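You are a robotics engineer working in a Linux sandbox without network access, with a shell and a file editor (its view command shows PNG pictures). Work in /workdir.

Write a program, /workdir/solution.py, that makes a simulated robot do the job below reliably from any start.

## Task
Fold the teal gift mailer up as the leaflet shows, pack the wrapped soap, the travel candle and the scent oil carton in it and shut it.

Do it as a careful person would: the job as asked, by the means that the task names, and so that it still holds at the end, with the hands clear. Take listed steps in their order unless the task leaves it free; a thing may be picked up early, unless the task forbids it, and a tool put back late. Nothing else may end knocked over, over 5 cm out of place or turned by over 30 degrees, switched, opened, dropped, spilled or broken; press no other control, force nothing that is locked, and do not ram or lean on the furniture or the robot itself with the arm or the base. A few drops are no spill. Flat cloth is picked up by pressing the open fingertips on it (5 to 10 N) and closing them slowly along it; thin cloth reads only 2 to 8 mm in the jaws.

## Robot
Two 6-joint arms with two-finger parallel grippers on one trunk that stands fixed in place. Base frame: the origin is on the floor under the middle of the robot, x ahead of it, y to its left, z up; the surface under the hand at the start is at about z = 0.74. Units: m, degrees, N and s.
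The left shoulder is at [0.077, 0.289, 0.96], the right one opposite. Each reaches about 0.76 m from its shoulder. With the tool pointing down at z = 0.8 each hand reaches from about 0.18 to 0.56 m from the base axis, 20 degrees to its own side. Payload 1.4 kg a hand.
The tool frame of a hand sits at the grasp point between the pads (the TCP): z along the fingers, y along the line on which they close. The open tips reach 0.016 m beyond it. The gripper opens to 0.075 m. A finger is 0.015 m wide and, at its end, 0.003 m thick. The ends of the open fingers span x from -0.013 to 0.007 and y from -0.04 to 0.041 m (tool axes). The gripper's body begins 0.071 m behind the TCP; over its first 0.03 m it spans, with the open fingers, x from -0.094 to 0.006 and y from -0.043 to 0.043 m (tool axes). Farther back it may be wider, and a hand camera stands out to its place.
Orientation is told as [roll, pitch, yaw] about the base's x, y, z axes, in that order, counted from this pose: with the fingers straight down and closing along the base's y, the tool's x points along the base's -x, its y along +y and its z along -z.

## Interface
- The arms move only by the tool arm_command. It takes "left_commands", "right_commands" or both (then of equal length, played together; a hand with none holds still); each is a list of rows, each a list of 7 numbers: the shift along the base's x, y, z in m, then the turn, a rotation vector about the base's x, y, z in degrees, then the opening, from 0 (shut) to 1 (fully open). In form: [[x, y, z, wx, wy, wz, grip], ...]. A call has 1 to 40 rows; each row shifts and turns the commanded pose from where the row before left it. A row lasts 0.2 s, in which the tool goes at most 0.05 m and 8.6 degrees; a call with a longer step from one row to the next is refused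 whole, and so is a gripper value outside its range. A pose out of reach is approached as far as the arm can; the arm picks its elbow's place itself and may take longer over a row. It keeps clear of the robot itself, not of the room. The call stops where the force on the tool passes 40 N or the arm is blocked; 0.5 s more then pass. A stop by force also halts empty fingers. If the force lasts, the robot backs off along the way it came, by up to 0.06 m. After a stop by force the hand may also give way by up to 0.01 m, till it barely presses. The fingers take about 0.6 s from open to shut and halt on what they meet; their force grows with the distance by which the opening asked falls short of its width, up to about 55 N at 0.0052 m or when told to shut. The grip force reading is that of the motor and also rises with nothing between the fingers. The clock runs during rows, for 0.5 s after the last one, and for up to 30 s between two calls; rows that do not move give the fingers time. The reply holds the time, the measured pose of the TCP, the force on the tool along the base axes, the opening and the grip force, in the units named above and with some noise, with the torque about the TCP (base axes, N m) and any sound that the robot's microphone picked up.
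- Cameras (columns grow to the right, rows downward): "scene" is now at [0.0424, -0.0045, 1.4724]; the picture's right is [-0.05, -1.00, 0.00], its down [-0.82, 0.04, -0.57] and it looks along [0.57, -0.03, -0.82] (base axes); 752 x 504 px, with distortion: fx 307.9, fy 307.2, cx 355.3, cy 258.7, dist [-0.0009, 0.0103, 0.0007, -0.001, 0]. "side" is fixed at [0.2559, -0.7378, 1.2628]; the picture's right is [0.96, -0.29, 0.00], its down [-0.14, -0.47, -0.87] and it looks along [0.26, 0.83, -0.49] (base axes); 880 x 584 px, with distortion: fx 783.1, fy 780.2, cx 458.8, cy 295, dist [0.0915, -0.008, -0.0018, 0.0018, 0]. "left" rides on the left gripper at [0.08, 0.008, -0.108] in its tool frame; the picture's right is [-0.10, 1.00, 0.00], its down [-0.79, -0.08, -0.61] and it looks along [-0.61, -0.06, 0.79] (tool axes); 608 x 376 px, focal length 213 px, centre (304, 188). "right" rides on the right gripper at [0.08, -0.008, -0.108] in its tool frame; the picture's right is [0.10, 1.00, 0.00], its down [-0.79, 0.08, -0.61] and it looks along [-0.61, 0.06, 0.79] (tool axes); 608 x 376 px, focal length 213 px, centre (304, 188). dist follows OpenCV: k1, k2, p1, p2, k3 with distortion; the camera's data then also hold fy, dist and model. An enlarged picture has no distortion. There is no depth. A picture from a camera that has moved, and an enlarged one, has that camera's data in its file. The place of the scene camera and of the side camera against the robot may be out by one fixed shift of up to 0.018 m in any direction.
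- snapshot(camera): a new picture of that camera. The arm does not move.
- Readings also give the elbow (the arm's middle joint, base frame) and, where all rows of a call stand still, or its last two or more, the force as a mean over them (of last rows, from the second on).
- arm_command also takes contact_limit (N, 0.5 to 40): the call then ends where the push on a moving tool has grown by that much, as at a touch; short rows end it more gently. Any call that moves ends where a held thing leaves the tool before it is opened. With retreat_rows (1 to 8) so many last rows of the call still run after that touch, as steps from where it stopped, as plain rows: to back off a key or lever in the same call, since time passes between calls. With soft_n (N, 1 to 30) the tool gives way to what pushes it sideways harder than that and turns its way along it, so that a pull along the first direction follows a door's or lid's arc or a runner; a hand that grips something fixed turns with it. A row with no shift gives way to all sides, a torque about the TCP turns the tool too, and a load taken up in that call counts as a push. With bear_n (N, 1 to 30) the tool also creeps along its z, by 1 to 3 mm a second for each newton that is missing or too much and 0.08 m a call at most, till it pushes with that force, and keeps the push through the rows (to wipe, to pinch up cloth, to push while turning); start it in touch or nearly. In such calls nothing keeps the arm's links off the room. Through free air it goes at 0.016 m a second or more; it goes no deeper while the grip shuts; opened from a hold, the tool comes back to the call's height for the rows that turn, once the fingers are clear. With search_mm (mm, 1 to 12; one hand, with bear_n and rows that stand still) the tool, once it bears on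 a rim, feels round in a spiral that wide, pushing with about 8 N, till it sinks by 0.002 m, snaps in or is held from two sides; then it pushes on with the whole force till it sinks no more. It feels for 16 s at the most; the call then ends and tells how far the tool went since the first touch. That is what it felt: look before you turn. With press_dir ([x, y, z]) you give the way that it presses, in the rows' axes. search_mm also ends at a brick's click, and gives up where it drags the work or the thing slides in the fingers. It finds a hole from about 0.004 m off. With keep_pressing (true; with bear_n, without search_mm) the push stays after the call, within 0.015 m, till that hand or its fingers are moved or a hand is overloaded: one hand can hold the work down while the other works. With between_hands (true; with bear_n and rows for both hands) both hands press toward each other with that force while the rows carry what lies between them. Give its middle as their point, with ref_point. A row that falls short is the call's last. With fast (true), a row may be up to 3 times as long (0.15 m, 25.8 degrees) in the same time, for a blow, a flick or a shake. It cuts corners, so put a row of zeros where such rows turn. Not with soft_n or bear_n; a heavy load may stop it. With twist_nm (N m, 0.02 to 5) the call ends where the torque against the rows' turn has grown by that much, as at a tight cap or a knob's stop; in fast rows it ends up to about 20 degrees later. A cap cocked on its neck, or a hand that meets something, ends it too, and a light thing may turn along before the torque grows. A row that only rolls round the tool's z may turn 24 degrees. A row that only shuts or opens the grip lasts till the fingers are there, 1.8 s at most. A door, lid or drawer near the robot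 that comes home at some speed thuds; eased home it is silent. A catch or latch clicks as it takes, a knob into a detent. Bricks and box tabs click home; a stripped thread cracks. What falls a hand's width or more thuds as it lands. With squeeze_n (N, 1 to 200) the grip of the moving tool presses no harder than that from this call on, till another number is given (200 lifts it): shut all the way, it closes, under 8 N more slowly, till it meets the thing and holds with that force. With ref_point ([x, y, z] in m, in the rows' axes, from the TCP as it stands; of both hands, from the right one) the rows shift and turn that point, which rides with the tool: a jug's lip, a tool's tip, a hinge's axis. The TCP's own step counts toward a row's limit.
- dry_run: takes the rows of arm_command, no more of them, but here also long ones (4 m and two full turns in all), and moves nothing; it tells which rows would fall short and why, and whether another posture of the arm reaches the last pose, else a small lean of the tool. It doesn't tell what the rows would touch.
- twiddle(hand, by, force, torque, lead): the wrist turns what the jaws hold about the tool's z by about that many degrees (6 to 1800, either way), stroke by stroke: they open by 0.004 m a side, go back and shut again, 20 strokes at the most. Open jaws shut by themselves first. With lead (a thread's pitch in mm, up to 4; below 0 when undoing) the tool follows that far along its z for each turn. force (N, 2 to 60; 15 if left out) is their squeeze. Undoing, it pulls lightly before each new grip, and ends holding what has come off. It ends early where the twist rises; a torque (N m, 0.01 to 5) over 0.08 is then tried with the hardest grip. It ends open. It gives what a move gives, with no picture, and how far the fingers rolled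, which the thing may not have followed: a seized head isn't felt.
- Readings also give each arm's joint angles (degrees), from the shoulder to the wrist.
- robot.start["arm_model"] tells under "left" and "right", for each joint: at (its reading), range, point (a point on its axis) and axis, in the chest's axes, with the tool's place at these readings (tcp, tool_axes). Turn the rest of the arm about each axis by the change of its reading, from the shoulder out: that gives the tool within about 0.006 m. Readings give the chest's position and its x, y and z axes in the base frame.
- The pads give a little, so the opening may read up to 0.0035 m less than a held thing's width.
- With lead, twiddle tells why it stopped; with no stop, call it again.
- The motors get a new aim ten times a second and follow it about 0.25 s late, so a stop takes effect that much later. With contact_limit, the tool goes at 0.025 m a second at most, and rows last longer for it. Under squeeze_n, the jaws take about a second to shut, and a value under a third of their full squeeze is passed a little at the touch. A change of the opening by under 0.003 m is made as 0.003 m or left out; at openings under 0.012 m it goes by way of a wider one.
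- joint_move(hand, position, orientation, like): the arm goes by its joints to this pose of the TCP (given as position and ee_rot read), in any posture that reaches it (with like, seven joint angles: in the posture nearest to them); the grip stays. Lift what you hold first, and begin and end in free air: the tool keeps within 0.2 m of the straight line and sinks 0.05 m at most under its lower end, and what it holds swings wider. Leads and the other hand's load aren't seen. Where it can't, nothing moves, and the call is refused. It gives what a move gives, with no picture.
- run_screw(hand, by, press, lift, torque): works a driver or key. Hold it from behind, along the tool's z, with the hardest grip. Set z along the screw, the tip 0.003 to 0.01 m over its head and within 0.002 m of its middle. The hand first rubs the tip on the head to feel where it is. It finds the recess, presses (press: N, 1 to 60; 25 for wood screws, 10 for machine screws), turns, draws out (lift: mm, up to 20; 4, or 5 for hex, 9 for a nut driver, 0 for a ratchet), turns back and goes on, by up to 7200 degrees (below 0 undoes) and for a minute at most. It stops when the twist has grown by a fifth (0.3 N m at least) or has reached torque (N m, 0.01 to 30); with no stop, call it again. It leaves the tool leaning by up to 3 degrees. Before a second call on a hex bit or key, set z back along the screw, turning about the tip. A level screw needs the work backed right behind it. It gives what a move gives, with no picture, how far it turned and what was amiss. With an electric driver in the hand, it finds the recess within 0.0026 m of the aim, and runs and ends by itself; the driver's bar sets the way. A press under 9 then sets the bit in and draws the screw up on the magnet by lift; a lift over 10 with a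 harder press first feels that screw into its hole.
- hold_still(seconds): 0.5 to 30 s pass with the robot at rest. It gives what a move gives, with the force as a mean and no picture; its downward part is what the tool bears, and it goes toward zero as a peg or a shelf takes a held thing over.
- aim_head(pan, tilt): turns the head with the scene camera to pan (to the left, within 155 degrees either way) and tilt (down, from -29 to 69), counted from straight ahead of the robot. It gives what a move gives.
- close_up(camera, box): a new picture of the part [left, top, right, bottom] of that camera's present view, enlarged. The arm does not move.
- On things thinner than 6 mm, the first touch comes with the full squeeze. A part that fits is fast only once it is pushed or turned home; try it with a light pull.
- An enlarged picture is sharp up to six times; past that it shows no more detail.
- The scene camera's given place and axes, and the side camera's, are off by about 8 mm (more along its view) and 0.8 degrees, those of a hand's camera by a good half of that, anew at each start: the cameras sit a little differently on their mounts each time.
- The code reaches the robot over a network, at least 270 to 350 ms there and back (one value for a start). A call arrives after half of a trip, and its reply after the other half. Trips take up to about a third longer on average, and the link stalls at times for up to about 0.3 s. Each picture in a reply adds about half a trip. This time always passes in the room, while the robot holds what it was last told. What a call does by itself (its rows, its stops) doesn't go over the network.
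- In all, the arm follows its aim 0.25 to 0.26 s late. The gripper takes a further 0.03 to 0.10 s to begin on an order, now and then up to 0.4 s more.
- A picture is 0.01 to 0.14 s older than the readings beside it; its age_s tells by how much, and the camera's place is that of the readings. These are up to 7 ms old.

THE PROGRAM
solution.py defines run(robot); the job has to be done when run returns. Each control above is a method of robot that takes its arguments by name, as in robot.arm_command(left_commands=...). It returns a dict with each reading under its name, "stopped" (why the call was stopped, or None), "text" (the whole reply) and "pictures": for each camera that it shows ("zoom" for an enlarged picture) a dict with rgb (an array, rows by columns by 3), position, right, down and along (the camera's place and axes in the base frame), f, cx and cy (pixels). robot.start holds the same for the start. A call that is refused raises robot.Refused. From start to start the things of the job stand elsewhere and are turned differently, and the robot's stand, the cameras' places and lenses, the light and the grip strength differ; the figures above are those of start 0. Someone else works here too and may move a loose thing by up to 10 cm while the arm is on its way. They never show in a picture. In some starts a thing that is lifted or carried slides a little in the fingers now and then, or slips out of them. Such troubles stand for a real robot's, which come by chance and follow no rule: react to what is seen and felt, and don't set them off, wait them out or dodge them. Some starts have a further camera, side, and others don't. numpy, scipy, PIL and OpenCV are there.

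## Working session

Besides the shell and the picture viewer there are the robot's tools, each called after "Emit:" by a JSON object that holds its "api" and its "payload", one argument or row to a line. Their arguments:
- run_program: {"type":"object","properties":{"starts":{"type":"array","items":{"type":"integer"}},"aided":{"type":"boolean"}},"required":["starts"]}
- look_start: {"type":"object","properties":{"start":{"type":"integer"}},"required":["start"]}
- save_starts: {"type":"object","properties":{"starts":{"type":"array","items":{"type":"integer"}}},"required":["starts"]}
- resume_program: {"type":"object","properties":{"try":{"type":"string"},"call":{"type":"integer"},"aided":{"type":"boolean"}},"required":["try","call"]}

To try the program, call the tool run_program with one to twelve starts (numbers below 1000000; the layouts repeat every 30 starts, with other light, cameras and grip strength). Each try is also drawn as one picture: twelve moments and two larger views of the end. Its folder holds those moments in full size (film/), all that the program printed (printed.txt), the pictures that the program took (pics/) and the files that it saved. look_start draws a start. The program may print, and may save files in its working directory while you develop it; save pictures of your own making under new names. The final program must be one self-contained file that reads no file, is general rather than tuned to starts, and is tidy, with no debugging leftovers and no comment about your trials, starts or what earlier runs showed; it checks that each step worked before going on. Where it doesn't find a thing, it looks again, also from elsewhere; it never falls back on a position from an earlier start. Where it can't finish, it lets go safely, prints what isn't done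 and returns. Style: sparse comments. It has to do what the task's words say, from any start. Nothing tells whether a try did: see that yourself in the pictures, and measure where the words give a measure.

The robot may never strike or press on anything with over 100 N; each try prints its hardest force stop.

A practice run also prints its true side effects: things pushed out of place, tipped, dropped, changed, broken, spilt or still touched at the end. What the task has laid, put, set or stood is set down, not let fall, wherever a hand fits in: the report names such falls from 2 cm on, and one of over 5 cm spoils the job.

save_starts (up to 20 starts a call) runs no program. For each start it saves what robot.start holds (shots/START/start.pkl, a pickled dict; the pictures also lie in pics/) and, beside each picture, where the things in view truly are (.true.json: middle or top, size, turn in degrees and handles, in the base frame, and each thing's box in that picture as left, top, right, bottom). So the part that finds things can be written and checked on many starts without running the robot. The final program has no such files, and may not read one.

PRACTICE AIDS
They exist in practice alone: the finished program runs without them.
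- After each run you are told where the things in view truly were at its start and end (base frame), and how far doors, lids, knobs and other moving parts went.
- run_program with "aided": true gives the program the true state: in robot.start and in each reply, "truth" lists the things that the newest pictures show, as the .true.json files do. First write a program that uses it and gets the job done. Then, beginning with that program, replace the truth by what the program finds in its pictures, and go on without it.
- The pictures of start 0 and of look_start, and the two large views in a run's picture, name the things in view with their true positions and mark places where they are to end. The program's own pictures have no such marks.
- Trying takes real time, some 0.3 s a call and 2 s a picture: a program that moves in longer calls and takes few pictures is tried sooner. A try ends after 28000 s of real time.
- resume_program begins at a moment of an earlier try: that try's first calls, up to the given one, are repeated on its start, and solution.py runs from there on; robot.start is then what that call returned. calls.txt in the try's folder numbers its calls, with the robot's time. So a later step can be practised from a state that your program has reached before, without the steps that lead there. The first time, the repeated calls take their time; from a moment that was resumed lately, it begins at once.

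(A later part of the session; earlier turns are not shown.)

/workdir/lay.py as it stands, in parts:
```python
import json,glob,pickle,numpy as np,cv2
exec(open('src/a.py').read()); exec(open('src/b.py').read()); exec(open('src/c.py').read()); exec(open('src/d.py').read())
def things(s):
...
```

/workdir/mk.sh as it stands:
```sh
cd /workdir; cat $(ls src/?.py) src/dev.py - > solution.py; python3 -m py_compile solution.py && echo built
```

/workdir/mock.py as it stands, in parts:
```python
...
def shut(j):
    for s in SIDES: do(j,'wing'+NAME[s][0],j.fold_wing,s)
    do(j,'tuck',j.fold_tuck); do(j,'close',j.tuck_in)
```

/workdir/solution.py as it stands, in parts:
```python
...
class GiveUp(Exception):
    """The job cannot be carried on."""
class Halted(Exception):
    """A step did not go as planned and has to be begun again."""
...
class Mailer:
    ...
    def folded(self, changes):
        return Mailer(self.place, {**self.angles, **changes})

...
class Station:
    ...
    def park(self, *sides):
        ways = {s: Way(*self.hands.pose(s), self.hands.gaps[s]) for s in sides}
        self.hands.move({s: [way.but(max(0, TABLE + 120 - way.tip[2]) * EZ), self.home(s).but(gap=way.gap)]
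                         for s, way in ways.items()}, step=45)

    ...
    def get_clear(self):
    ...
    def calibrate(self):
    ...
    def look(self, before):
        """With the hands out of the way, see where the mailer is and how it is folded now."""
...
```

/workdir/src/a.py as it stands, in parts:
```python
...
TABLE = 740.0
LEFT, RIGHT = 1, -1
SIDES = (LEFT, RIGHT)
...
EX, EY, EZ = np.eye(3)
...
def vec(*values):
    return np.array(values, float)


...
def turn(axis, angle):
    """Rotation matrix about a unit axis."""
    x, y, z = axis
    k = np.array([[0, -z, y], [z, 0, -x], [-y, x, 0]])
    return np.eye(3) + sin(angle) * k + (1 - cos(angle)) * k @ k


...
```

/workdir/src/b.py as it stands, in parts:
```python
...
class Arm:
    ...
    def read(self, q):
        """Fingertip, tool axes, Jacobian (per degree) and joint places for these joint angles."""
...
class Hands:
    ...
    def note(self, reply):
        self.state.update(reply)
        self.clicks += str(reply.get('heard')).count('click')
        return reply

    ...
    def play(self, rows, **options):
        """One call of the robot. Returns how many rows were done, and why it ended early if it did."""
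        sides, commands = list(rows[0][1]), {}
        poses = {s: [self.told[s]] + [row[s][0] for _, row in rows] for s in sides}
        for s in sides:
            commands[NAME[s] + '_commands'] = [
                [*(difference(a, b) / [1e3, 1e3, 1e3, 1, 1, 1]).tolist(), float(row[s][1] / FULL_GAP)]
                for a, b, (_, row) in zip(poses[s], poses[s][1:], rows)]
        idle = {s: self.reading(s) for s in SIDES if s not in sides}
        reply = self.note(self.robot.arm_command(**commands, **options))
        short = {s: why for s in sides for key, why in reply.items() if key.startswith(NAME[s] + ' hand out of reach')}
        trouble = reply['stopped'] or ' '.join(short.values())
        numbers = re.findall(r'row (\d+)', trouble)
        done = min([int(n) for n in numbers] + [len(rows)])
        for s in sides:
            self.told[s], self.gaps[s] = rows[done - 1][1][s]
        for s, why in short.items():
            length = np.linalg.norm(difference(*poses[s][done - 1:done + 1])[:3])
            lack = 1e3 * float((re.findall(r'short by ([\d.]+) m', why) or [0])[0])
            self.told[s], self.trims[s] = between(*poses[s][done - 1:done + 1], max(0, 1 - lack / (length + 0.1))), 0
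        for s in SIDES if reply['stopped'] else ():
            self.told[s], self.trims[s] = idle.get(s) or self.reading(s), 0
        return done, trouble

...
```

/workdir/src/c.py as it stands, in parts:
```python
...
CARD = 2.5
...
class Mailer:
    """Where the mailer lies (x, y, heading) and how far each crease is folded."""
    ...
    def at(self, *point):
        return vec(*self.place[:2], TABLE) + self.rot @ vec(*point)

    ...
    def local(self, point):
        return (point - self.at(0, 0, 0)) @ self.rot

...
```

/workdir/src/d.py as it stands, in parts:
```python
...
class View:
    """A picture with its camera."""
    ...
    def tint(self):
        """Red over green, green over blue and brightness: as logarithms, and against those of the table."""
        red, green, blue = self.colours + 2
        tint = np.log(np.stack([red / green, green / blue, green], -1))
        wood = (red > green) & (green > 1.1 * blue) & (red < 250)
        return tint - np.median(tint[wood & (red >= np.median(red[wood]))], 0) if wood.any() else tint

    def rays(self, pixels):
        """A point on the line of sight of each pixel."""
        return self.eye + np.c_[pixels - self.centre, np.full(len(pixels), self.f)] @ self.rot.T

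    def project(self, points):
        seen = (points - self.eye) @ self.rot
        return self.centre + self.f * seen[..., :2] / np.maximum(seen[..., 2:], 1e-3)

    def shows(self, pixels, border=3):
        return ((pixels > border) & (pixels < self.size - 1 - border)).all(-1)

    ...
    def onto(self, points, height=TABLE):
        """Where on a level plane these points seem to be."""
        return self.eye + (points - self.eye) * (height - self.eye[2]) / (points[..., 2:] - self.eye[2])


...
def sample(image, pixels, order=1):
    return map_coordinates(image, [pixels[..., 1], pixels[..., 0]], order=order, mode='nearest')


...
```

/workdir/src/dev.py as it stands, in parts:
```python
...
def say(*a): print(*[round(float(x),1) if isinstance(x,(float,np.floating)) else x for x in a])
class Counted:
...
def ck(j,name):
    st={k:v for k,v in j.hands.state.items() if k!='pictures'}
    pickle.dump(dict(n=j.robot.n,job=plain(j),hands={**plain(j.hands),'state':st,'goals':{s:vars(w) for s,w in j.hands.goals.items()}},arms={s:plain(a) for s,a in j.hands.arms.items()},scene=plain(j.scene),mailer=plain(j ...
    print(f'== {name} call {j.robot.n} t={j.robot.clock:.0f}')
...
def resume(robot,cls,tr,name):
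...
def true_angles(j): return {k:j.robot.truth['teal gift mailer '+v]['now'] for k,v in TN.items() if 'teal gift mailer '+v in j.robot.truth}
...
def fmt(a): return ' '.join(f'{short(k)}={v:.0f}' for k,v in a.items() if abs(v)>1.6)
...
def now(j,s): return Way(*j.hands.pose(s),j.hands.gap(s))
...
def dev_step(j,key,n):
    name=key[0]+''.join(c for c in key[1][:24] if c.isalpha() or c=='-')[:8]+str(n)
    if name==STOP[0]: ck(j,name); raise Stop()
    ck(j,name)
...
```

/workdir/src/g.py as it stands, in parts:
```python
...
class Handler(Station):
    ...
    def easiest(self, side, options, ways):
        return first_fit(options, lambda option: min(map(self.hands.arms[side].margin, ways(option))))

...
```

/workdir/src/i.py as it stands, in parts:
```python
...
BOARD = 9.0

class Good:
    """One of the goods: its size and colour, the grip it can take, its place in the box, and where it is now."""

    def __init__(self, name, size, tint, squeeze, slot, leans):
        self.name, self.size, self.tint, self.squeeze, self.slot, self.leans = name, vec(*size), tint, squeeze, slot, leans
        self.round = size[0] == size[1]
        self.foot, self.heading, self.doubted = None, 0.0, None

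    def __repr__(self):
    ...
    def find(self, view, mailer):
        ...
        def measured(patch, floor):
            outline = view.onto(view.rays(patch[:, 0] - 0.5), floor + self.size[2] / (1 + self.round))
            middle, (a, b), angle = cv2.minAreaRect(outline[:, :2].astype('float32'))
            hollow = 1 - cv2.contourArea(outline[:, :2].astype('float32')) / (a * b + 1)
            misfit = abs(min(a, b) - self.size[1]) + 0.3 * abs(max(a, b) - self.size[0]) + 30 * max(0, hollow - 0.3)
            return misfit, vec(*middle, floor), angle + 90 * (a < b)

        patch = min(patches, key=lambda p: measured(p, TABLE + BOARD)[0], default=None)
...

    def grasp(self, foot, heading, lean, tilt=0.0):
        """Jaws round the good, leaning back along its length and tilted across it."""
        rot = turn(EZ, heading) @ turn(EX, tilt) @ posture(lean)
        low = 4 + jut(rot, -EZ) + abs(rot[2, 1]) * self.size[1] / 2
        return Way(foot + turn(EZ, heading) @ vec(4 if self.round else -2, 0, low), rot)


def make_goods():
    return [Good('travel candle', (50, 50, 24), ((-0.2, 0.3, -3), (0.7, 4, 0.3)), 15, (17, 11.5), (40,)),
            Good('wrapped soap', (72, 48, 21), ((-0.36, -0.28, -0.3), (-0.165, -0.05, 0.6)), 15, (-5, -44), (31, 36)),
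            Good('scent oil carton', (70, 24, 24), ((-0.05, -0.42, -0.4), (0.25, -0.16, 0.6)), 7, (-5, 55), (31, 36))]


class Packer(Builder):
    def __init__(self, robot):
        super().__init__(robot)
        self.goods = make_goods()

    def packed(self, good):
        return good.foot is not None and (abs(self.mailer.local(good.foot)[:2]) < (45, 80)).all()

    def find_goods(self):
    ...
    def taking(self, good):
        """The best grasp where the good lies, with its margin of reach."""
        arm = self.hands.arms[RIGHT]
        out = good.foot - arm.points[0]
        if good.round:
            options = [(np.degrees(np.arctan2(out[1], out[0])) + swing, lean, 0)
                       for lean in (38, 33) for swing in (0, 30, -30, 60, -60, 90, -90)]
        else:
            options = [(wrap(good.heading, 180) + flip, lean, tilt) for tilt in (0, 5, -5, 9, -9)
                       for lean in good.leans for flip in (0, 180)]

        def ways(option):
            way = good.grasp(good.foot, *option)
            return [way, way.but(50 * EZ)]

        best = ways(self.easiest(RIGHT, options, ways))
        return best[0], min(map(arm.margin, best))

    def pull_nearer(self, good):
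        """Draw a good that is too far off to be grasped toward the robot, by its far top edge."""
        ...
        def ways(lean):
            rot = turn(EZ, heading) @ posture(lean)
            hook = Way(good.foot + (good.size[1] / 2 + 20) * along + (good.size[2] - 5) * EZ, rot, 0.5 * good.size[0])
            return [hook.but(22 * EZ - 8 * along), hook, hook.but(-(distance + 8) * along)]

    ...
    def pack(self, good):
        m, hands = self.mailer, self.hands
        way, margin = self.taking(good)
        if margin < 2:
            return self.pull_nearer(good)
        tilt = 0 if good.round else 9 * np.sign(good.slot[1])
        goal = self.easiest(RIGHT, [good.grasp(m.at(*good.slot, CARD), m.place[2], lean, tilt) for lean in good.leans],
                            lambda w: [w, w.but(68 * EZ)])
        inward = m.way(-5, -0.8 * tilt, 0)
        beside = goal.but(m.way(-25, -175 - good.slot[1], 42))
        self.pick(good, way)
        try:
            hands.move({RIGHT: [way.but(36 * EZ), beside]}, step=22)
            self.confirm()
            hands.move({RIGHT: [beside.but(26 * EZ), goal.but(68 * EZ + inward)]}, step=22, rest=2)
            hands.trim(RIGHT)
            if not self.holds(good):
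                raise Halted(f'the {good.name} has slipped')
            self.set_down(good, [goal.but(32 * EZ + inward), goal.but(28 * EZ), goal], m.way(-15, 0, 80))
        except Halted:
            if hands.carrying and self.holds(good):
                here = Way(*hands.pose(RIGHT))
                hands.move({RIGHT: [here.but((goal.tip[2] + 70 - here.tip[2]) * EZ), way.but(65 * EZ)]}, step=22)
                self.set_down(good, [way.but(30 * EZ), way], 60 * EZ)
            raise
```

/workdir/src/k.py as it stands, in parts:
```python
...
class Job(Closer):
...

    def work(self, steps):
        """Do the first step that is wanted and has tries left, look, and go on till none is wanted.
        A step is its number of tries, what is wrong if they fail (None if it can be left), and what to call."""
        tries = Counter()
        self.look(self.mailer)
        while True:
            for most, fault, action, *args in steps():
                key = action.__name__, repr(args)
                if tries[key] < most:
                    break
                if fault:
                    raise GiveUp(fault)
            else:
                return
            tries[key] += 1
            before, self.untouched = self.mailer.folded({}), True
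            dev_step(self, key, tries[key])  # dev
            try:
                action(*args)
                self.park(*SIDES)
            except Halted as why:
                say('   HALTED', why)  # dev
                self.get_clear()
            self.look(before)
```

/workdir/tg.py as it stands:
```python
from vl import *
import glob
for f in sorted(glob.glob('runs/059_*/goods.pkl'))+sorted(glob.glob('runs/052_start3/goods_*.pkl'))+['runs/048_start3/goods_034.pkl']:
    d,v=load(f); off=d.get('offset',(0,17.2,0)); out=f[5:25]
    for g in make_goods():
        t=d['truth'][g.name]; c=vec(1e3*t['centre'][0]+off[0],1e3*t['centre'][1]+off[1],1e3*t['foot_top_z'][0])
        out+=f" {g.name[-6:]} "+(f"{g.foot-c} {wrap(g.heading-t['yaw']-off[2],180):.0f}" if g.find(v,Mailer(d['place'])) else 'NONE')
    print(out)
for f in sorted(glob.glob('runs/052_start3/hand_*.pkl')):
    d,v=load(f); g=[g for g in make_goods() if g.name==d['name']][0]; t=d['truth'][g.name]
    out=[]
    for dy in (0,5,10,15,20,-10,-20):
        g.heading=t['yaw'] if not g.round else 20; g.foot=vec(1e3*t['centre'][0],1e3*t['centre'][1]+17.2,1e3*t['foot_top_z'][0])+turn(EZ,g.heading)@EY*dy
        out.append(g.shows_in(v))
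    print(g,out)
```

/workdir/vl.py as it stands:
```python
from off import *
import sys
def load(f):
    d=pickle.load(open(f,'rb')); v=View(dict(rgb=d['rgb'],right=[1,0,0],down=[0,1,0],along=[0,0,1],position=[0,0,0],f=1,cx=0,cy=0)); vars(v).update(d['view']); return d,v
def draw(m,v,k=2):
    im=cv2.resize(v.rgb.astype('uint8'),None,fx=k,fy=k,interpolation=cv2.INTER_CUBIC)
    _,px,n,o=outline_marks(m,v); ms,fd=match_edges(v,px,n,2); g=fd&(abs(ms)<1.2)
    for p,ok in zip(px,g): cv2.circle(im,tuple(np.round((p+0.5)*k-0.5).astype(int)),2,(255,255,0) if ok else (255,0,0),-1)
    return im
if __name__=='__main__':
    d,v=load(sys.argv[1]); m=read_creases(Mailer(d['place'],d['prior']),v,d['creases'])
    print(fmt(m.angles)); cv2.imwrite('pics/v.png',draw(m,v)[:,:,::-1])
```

```bash
cd /workdir && python3 - <<'E'
def sub(f,a,b):
    s=open(f).read(); assert s.count(a)==1,(f,a,s.count(a)); open(f,'w').write(s.replace(a,b))
sub('src/i.py','''            outline = view.onto(view.rays(patch[:, 0] - 0.5), floor + self.size[2] / (1 + self.round))
            middle, (a, b), angle = cv2.minAreaRect(outline[:, :2].astype('float32'))
            hollow = 1 - cv2.contourArea(outline[:, :2].astype('float32')) / (a * b + 1)
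            misfit = abs(min(a, b) - self.size[1]) + 0.3 * abs(max(a, b) - self.size[0]) + 30 * max(0, hollow - 0.3)
''','''            outline = view.onto(view.rays(patch[:, 0] - 0.5), floor + self.size[2] / (1 + self.round))
            outline = outline[:, :2].astype('float32')
            middle, (a, b), angle = cv2.minAreaRect(outline)
            hollow = max(0, (0.35 if self.round else 0.7) - cv2.contourArea(outline) / (a * b + 1))
            misfit = abs(min(a, b) - self.size[1]) + 0.3 * abs(max(a, b) - self.size[0] - 8 * self.round) + 50 * hollow
''')
s=open('tg.py').read()
s=s.replace("c=vec(1e3*t['centre'][0]+off[0],1e3*t['centre'][1]+off[1],1e3*t['foot_top_z'][0])","tm=d['truth']['teal gift mailer']; c=Mailer(d['place']).at(*Mailer((1e3*tm['centre'][0],1e3*tm['centre'][1],tm['yaw']+90)).local(vec(1e3*t['centre'][0],1e3*t['centre'][1],1e3*t['foot_top_z'][0])))")
open('tg.py','w').write(s)
E
python3 tg.py
```

```text
059_start31/goods.pk candle [-0.8  0.1  0. ] 47 d soap [-3.3  0.5  0. ] -0 carton [-2.3 -0.1  0. ] -0
059_start32/goods.pk candle [1.9 1.1 0. ] 15 d soap [0.5 0.9 0. ] 0 carton [0.3 0.4 0. ] 0
059_start34/goods.pk candle [-1.6 -3.4  0. ] -23 d soap [-2.4 -1.1  0. ] 0 carton [-2.4 -2.6  0. ] 1
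059_start35/goods.pk candle [-2.7 -2.6  0. ] 1 d soap [ 0.3 -1.9  0. ] 0 carton [ 0.9 -0.9  0. ] -0
059_start36/goods.pk candle [ 3.1 -3.3  0. ] 28 d soap [ 1.2 -0.6  0. ] 0 carton [ 2.  -1.3  0. ] 1
059_start37/goods.pk candle [-1.8  0.4  0. ] 10 d soap [-4.3  0.5  0. ] -0 carton [-3.2  0.3  0. ] -0
059_start38/goods.pk candle [-1.7 -4.2  0. ] 66 d soap [-3.7 -0.9  0. ] 0 carton [-1.3 -2.1  0. ] 0
059_start43/goods.pk candle [ 0.4 -2.8  0. ] 49 d soap [-1.6 -0.4  0. ] -0 carton [ 0.6 -2.2  0. ] -0
059_start45/goods.pk candle [-1.  -3.8  0. ] 64 d soap [-2.8 -0.4  0. ] 0 carton [-0.7 -1.4  0. ] 1
059_start47/goods.pk candle [-6.6 -3.6  0. ] 83 d soap [-4.6  0.1  0. ] -0 carton [-3.8 -1.4  0. ] -0
052_start3/goods_264 candle [-2.2 -0.6  0. ] 40 d soap [-3.  0.  0.] 1 carton [-3.  -0.2  0. ] 1
052_start3/goods_276 candle [-2.2 -0.   0. ] 34 d soap [-2.3 -0.6 -0.5] 1 carton [-3.4 -0.1  0. ] 1
052_start3/goods_288 candle NONE d soap [-1.5 -0.3 -0.5] 0 carton [-1.7 -0.2  0. ] 1
052_start3/goods_300 candle [ 4.6 -0.9 -0.5] -69 d soap [-1.5 -0.7 -0.5] 1 carton [-1.5 -0.4 -0.5] 0
048_start3/goods_034 candle [-4.1 -2.6  0. ] 70 d soap [-4.2  0.8  0. ] 1 carton [-4.1 -0.9  0. ] 1
wrapped soap [True, True, False, False, False, True, False]
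travel candle [True, True, True, False, False, True, False]
scent oil carton [True, True, False, False, False, False, False]
```

```bash
cd /workdir && python3 - <<'E'
from vl import *
ims=[]
for f in ['runs/052_start3/goods_288.pkl','runs/052_start3/goods_300.pkl','runs/059_start47/goods.pkl','runs/059_start38/goods.pkl','runs/059_start45/goods.pkl','runs/059_start32/goods.pkl']:
    d,v=load(f); t=d['truth']['travel candle']; off=d.get('offset',(0,17.2,0)); c=v.project(vec(1e3*t['centre'][0]+off[0],1e3*t['centre'][1]+off[1],765)).astype(int)
    T=v.tint(); im=v.rgb.astype('uint8'); im2=im.copy(); im2[cv2.inRange(T,(-0.2,0.3,-3),(0.7,4,0.3))>0]=(255,128,0); im2[cv2.inRange(T,(-.25,-.42,0.05),(-.05,-.17,.9))>0]=(0,0,255)
    ims.append(np.vstack([cv2.resize(x[c[1]-45:c[1]+45,c[0]-45:c[0]+45],(270,270),interpolation=cv2.INTER_NEAREST) for x in (im,im2)]))
    m=cv2.inRange(T,(-.25,-.42,0.05),(-.05,-.17,.9))
    for p in cv2.findContours(m,cv2.RETR_EXTERNAL,cv2.CHAIN_APPROX_NONE)[0]:
        if len(p)>50: r=cv2.minAreaRect(v.onto(v.rays(p[:,0]),1e3*t['foot_top_z'][1])[:,:2].astype('float32')); print(np.round(r[1]),end=' ')
    print()
cv2.imwrite('pics/v.png',np.hstack(ims)[:,:,::-1])
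E
```

```text
[30. 29.] [60. 43.] 
[30. 29.] [60. 43.] 
[43. 68.] [29. 30.] 
[44. 69.] [29. 29.] 
[43. 69.] [30. 30.] 
[44. 68.] [29. 29.] 
```

View /workdir/pics/v.png

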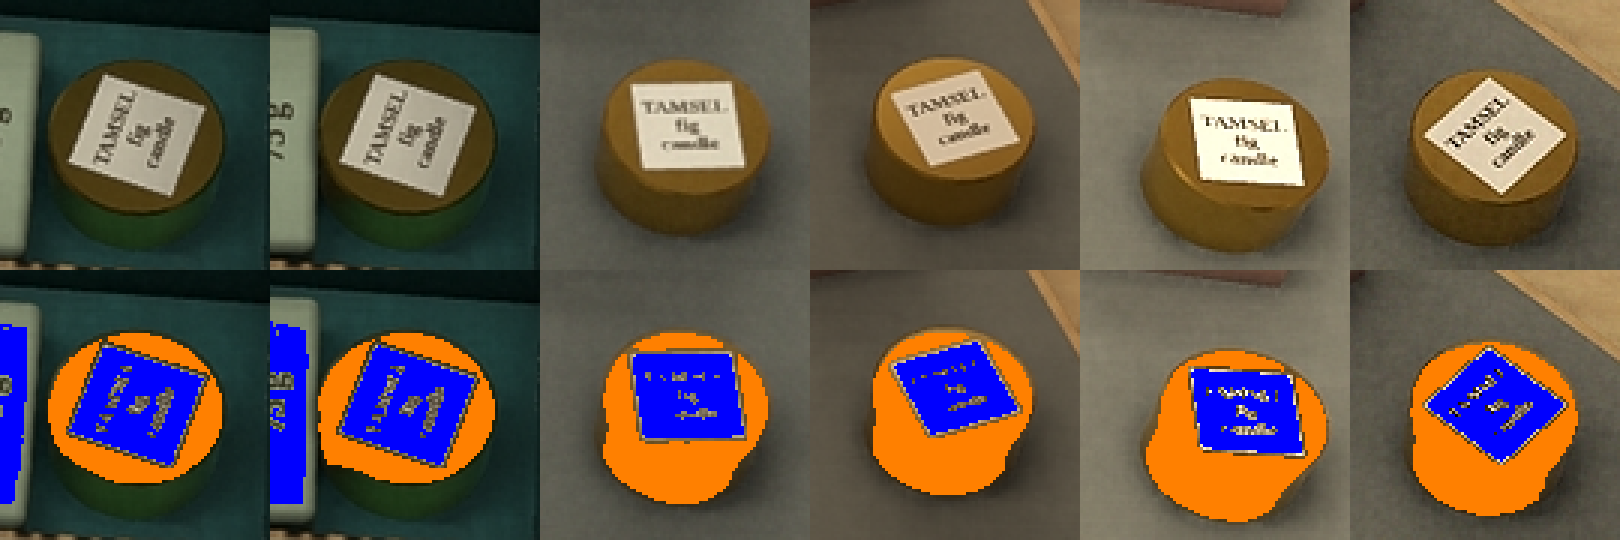

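```bash
cd /workdir && python3 - <<'E'
s=open('src/i.py').read()
a=s.index('class Good:'); b=s.index('    def grasp(self')
s=s[:a]+'''# Ranges of View.tint.
AMBER = (-0.2, 0.3, -3), (0.7, 4, 0.3)
WHITE = (-0.25, -0.42, 0), (-0.05, -0.17, 0.9)
SAGE = (-0.36, -0.28, -0.3), (-0.165, -0.05, 0.6)
PINK = (-0.05, -0.42, -0.4), (0.25, -0.16, 0.6)


class Good:
    """One of the goods: its size and colour, the grip it can take, its place in the box, and where it is now."""

    def __init__(self, name, size, colour, squeeze, slot, leans, label=None):
        self.name, self.size, self.colour = name, vec(*size), colour
        self.squeeze, self.slot, self.leans, self.label = squeeze, slot, leans, label
        self.round = size[0] == size[1]
        self.foot, self.heading, self.doubted = None, 0.0, None

    def __repr__(self):
        return self.name

    def points(self, along, across, height=0.0):
        """A grid of points on the good, in shares of its size."""
        return np.array([self.foot + turn(EZ, self.heading) @ (self.size * [x, y, height]) for x in along for y in across])

    def find(self, view, mailer):
        """Take the good's place from its label or its top in a picture; False if neither shows."""
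        return (self.label and self.find_face(view, mailer, WHITE, self.label, self.label)
                or self.find_face(view, mailer, self.colour, *self.size[:2]))

    def find_face(self, view, mailer, colour, length, width):
        tint = view.tint()
        mask = cv2.morphologyEx(cv2.inRange(tint, *colour), cv2.MORPH_OPEN, np.ones((2, 2)))

        def measured(patch, floor=TABLE + BOARD):
            outline = view.onto(view.rays(patch[:, 0] - 0.5), floor + self.size[2])[:, :2].astype('float32')
            middle, (a, b), angle = cv2.minAreaRect(outline)
            hollow = max(0, 0.6 - cv2.contourArea(outline) / (a * b + 1))
            misfit = abs(min(a, b) - width) + 0.3 * abs(max(a, b) - length) + 50 * hollow
            return misfit, vec(*middle, floor), angle + 90 * (a < b)

        patches = cv2.findContours(mask, cv2.RETR_EXTERNAL, cv2.CHAIN_APPROX_NONE)[0]
        patch = min(patches, key=lambda p: measured(p)[0], default=None)
        if patch is None or measured(patch)[0] > 3 + width / 6:
            return False
        _, self.foot, self.heading = measured(patch)
        around = view.project(self.points((-0.7, 0, 0.7), (-1, -0.8, 0.8, 1)))
        if (abs(mailer.local(self.foot)[:2]) < (54, 90)).all():
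            _, self.foot, self.heading = measured(patch, TABLE + CARD)
        elif np.mean((sample(tint[..., 0], around) > -0.08) & (sample(tint[..., 1], around) > -0.14)) > 0.7:
            _, self.foot, self.heading = measured(patch, TABLE)
        return True

    def shows_in(self, view):
        """Whether both flanks of the good are where they should be, as the hand over it sees them."""
        low, high = self.colour
        mask = cv2.inRange(view.tint(), (*low[:2], low[2] - 0.15), high) > 0
        flanks = [self.points(np.linspace(-0.25, 0.25, 9), side * np.linspace(0.15, 0.35, 5), not self.round) for side in SIDES]
        return all(sample(mask, view.project(flank), 0).mean() > 0.25 for flank in flanks)

'''+s[b:]
a=s.index('def make_goods'); b=s.index('class Packer')
s=s[:a]+'''def make_goods():
    return [Good('travel candle', (50, 50, 24), AMBER, 15, (17, 11.5), (40,), label=30),
            Good('wrapped soap', (72, 48, 21), SAGE, 15, (-5, -44), (31, 36)),
            Good('scent oil carton', (70, 24, 24), PINK, 7, (-5, 55), (31, 36))]


'''+s[b:]
s=s.replace('''        way, margin = self.taking(good)
        if margin < 2:
            return self.pull_nearer(good)
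''','''        way, margin = self.taking(good)
        if margin < 2:
            return self.pull_nearer(good)
''')
s=s.replace('''        best = ways(self.easiest(RIGHT, options, ways))
        return best[0], min(map(arm.margin, best))
''','''        best = self.easiest(RIGHT, options, ways)
        if good.round:
            good.heading = best[0]
        return ways(best)[0], min(map(arm.margin, ways(best)))
''')
open('src/i.py','w').write(s)
E
python3 tg.py
```

```text
059_start31/goods.pk candle [-1.9 -0.9  0. ] 90 d soap [-3.3  0.5  0. ] -0 carton [-2.3 -0.1  0. ] -0
059_start32/goods.pk candle [ 0.9 -0.2  0. ] -89 d soap [0.5 0.9 0. ] 0 carton [0.3 0.4 0. ] 0
059_start34/goods.pk candle [-1.9 -1.6  0. ] -90 d soap [-2.4 -1.1  0. ] 0 carton [-2.4 -2.6  0. ] 1
059_start35/goods.pk candle [ 1. -2.  0.] -90 d soap [ 0.3 -1.9  0. ] 0 carton [ 0.9 -0.9  0. ] -0
059_start36/goods.pk candle [ 2.5 -1.5  0. ] -89 d soap [ 1.2 -0.6  0. ] 0 carton [ 2.  -1.3  0. ] 1
059_start37/goods.pk candle [-2.8 -0.5  0. ] -0 d soap [-4.3  0.5  0. ] -0 carton [-3.2  0.3  0. ] -0
059_start38/goods.pk candle [-1.6 -2.7  0. ] -0 d soap [-3.7 -0.9  0. ] 0 carton [-1.3 -2.1  0. ] 0
059_start43/goods.pk candle [ 0.6 -1.8  0. ] -0 d soap [-1.6 -0.4  0. ] -0 carton [ 0.6 -2.2  0. ] -0
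059_start45/goods.pk candle [-1.1 -2.9  0. ] -0 d soap [-2.8 -0.4  0. ] 0 carton [-0.7 -1.4  0. ] 1
059_start47/goods.pk candle [-3.1 -1.9  0. ] -2 d soap [-4.6  0.1  0. ] -0 carton [-3.8 -1.4  0. ] -0
052_start3/goods_264 candle [-3.2 -1.1  0. ] 1 d soap [-3.  0.  0.] 1 carton [-3.  -0.2  0. ] 1
052_start3/goods_276 candle [-3.6 -1.   0. ] -89 d soap [-2.3 -0.6 -0.5] 1 carton [-3.4 -0.1  0. ] 1
052_start3/goods_288 candle [-1.  -0.9 -0.5] -90 d soap [-1.5 -0.3 -0.5] 0 carton [-1.7 -0.2  0. ] 1
052_start3/goods_300 candle [-1.2 -1.1 -0.5] -90 d soap [-1.5 -0.7 -0.5] 1 carton [-1.5 -0.4 -0.5] 0
048_start3/goods_034 candle [-4.2 -0.9  0. ] 1 d soap [-4.2  0.8  0. ] 1 carton [-4.1 -0.9  0. ] 1
wrapped soap [True, True, True, False, False, True, False]
travel candle [True, True, True, False, False, True, False]
scent oil carton [True, True, False, False, False, False, False]
```

```bash
cd /workdir && python3 - <<'E'
def sub(f,a,b):
    s=open(f).read(); assert s.count(a)==1,(f,a,s.count(a)); open(f,'w').write(s.replace(a,b))
sub('src/b.py','''        reply = self.note(self.robot.arm_command(**commands, **options))
''','''        try:
            reply = self.note(self.robot.arm_command(**commands, **options))
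        except self.robot.Refused as why:
            raise Halted(f'refused: {why}')
''')
s=open('src/k.py').read(); a=s.index('    def work(self')
s=s[:a]+'''    def work(self, steps):
        """Do the first step that is wanted and has tries left, look, and go on till none is wanted.
        A step is its number of tries, what is wrong if they fail (None if it can be left), and what to call."""
        tries = Counter()
        for _ in range(80):
            before, self.untouched = self.mailer.folded({}), True
            try:
                for most, fault, action, *args in steps():
                    key = action.__name__, repr(args)
                    if tries[key] < most:
                        break
                    if fault:
                        raise GiveUp(fault)
                else:
                    return
                tries[key] += 1
                dev_step(self, key, tries[key])  # dev
                action(*args)
                self.park(*SIDES)
            except Halted as why:
                say('   HALTED', why)  # dev
                self.get_clear()
            self.look(before)
        raise GiveUp('the work does not get on')


def run(robot):
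    robot = Counted(robot)  # dev
    job = Job(robot)
    left = [('folded', job.folding_steps), ('packed', job.packing_steps), ('shut', job.closing_steps)]
    try:
        job.calibrate()
        job.look(job.mailer)
        while left:
            job.work(left[0][1])
            left.pop(0)
        print('The mailer is folded, packed and shut.')
    except (GiveUp, robot.Refused) as why:
        job.get_clear()
        print(f"Not done: the mailer is not {', not '.join(name for name, _ in left)} ({why}).")
    dev_end(job)  # dev
'''
open('src/k.py','w').write(s)
open('src/dev.py','a').write('''
def dev_end(j):
    if j.mailer is not None: ck(j,'end')
    if j.robot.truth: print('END',fmt(true_angles(j)))
''')
E
cat > r.sh <<'E'
# usage: sh r.sh TRY CKNAME 'python statements before work' 'steps'
sh mk.sh <<F
def run(robot):
    j=resume(robot,Job,'$1','$2')
    $3
    try: j.look(j.mailer); ${4:-j.work(j.folding_steps); j.work(j.packing_steps); j.work(j.closing_steps)}
    except GiveUp as e: print('GIVEUP',e)
    except Stop: return
    dev_end(j)
F
E
cat > fin.sh <<'E'
cd /workdir; cat src/?.py | grep -v '# dev$' | sed 's/except Halted as why:$/except Halted:/' | python3 -c "
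import sys,re
s=sys.stdin.read(); s=re.sub(r'\n+(# -{20,})',r'\n\n\n\1',s); print(s.rstrip())" > solution.py; python3 -m py_compile solution.py && echo final built; python3 -m pyflakes solution.py 2>/dev/null
E
sh r.sh 051_start3 end "j.goods=make_goods(); j.mailer.angles.update(front=89,back=89); VERBOSE[0]=2"
```

```text
built
```

Emit:
{"api": "resume_program", "payload": {
  "try": "051_start3",
  "call": 253,
  "aided": true
}}

```text
start 3: the program ran to its end; ended at 1314 s after 339 calls; force stops 0; side effects: none; picture: runs/060_start3/film.png
truly, at the start (base frame, m): teal gift mailer middle [0.424, 0.196, 0.741], turned -98.0 degrees; wrapped soap middle [0.323, -0.21, 0.759], turned -77.0 degrees; teal gift mailer inside top [0.428, 0.195, 0.743], turned -98.0 degrees; travel candle middle [0.413, -0.198, 0.761], turned -80.0 degrees; scent oil carton middle [0.495, -0.176, 0.761], turned -85.0 degrees; teal gift mailer right front ear middle [0.33, 0.094, 0.741], turned to -0.0 degrees (shut 90.0, open 0.0); teal gift mailer right outer wall middle [0.408, 0.076, 0.741], turned to -0.0 degrees (shut 90.0, open 0.0); teal gift mailer right wall top middle [0.404, 0.045, 0.741], turned to 0.0 degrees (shut 90.0, open 0.0); teal gift mailer front wall middle [0.344, 0.207, 0.741], turned to 0.0 degrees (shut 90.0, open 0.0); teal gift mailer right inner wall middle [0.4, 0.015, 0.741], turned to 0.0 degrees (shut 90.0, open 0.0); teal gift mailer right back ear middle [0.489, 0.073, 0.741], turned to 0.0 degrees (shut 90.0, open 0.0); teal gift mailer back wall middle [0.505, 0.185, 0.741], turned to -0.0 degrees (shut 90.0, open 0.0); teal gift mailer left front ear middle [0.36, 0.319, 0.741], turned to -0.0 degrees (shut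 90.0, open 0.0); teal gift mailer left outer wall middle [0.44, 0.316, 0.741], turned to -0.0 degrees (shut 90.0, open 0.0); teal gift mailer right lid wing middle [0.572, 0.073, 0.741], turned to 0.0 degrees (shut 90.0, open 0.0); teal gift mailer left wall top middle [0.444, 0.346, 0.741], turned to 0.0 degrees (shut 90.0, open 0.0)
truly, at the end (base frame, m): teal gift mailer middle [0.426, 0.013, 0.741], turned -111.0 degrees; wrapped soap middle [0.402, -0.022, 0.753], turned 157.0 degrees; teal gift mailer inside top [0.43, 0.012, 0.743], turned -111.0 degrees; travel candle middle [0.436, 0.03, 0.755], turned -110.0 degrees; scent oil carton middle [0.43, 0.071, 0.755], turned 163.0 degrees; gift goods board middle [0.412, -0.194, 0.744], turned -80.0 degrees; teal gift mailer right lid wing middle [0.427, -0.072, 0.849], turned to 98.0 degrees (shut 90.0, open 0.0); teal gift mailer right wall top middle [0.394, -0.071, 0.797], turned to 85.4 degrees (shut 90.0, open 0.0); teal gift mailer left wall top middle [0.459, 0.098, 0.797], turned to 88.1 degrees (shut 90.0, open 0.0); teal gift mailer right outer wall middle [0.393, -0.074, 0.769], turned to 89.5 degrees (shut 90.0, open 0.0); teal gift mailer right front ear middle [0.366, -0.06, 0.768], turned to 89.5 degrees (shut 90.0, open 0.0); teal gift mailer right back ear middle [0.422, -0.082, 0.767], turned to 89.5 degrees (shut 90.0, open 0.0); teal gift mailer right inner wall middle [0.396, -0.067, 0.77], turned to 93.9 degrees (shut 90.0, open 0.0); teal gift mailer left outer wall middle [0.46, 0.101, 0.769], turned to 89.5 degrees (shut 90.0, open 0.0); teal gift mailer left inner wall middle [0.457, 0.094, 0.77], turned to 91.1 degrees (shut 90.0, open 0.0); teal gift mailer left lid wing middle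 [0.484, 0.076, 0.849], turned to 99.3 degrees (shut 90.0, open 0.0)
truly, parts that move: teal gift mailer right front ear turns from 90 (shut) to 0 (open) degrees: -0 at the start, -0 to 90 on the way, 89.5 at the end; teal gift mailer right outer wall turns from 90 (shut) to 0 (open) degrees: -0 at the start, -0 to 90.4 on the way, 89.5 at the end; teal gift mailer right wall top turns from 90 (shut) to 0 (open) degrees: 0 at the start, 0 to 85.4 on the way, 85.4 at the end; teal gift mailer front wall turns from 90 (shut) to 0 (open) degrees: 0 at the start, 0 to 89.6 on the way, 89.6 at the end; teal gift mailer right inner wall turns from 90 (shut) to 0 (open) degrees: 0 at the start, 0 to 95 on the way, 93.9 at the end; teal gift mailer right back ear turns from 90 (shut) to 0 (open) degrees: 0 at the start, 0 to 90 on the way, 89.5 at the end; teal gift mailer back wall turns from 90 (shut) to 0 (open) degrees: -0 at the start, -0 to 91.1 on the way, 90.7 at the end; teal gift mailer left front ear turns from 90 (shut) to 0 (open) degrees: -0 at the start, -0 to 90.1 on the way, 89.5 at the end
8] Lto 80!=88 Lin 100!=91 Rto 80!=85 Rin 100!=94
== fold_wing5 call 567 t=1258
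   posture (28, -30) -3.1
  ! 570 arm_command None ["right hand out of reach, approached as far as the arm can: row 19 (row 19: the arm would meet the robot's body; short by 0.008 m and 1.0 degrees)"]
   HALTED row 19 (row 19: the arm would meet the robot's body; short by 0.008 m and 1.0 degrees)
  ! 572 arm_command None ["right hand out of reach, approached as far as the arm can: row 4 (row 4: the arm would meet the robot's body; short by 0.02 m and 0.0 degrees)"]
  ! 573 arm_command None ["right hand out of reach, approached as far as the arm can: row 4 (row 4: the arm would meet the robot's body; short by 0.02 m and 0.0 degrees)"]
  ! 574 arm_command None ["right hand out of reach, approached as far as the arm can: row 4 (row 4: the arm would meet the robot's body; short by 0.02 m and 0.0 degrees)"]
  ! 575 arm_command None ["right hand out of reach, approached as far as the arm can: row 4 (row 4: the arm would meet the robot's body; short by 0.02 m and 0.0 degrees)"]
  ! 576 arm_command None ["right hand out of reach, approached as far as the arm can: row 4 (row 4: the arm would meet the robot's body; short by 0.02 m and 0.0 degrees)"]
  ! 577 arm_command None ["right hand out of reach, approached as far as the arm can: row 4 (row 4: the arm would meet the robot's body; short by 0.02 m and 0.0 degrees)"]
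  ! 578 arm_command None ["right hand out of reach, approached as far as the arm can: row 4 (row 4: the arm would meet the robot's body; short by 0.019 m and 0.0 degrees)"]
  look 579 [427.   30.7 -20.3] 0.61/205  | off [ 1.  17.7  0.7] Rto 80!=85 Rin 100!=94
== tuck_in5 call 579 t=1282
    gap 37 extra [-0.3  0.5 -0.1] lag [-2.4  4.7 -0.8] r:[ 28.  -6. 167.] F[ 0.2  1.8 -4.8] | lid=1 tuck=58 |  
    gap 39 extra [-2.3  0.9 -2. ] lag [-18.8   3.9 -17. ] r:[ 32.  -5. 166.] F[ 0.3  4.5 -8.9] | back=90 lid=0 tuck=61 Lou=90 |  
    gap 39 extra [-4.   1.3 -3.5] lag [-14.7   3.3 -17.4] r:[ 28.  -5. 166.] F[ -1.4   4.9 -11.1] | lid=3 tuck=59 |  
    gap 39 extra [-3.9  1.6 -3.5] lag [  0.2   2.8 -16.5] r:[ 14.  -4. 165.] F[ -1.5   5.7 -13.7] | lid=11 tuck=49 |  
   HALTED the lid does not go down
  look 592 [427.1  30.5 -20.4] 0.62/209  | off [ 1.1 17.5  0.6] Lto 80!=88 Lin 100!=91 Rto 80!=85 Rin 100!=94
GIVEUP the lid does not shut
== end call 592 t=1313
END front=90 back=91 lid=2 tuck=52 Lfrea=90 Lbaea=90 Lou=90 Lto=88 Lin=91 Lwi=99 Rfrea=90 Rbaea=90 Rou=90 Rto=85 Rin=94 Rwi=98
```

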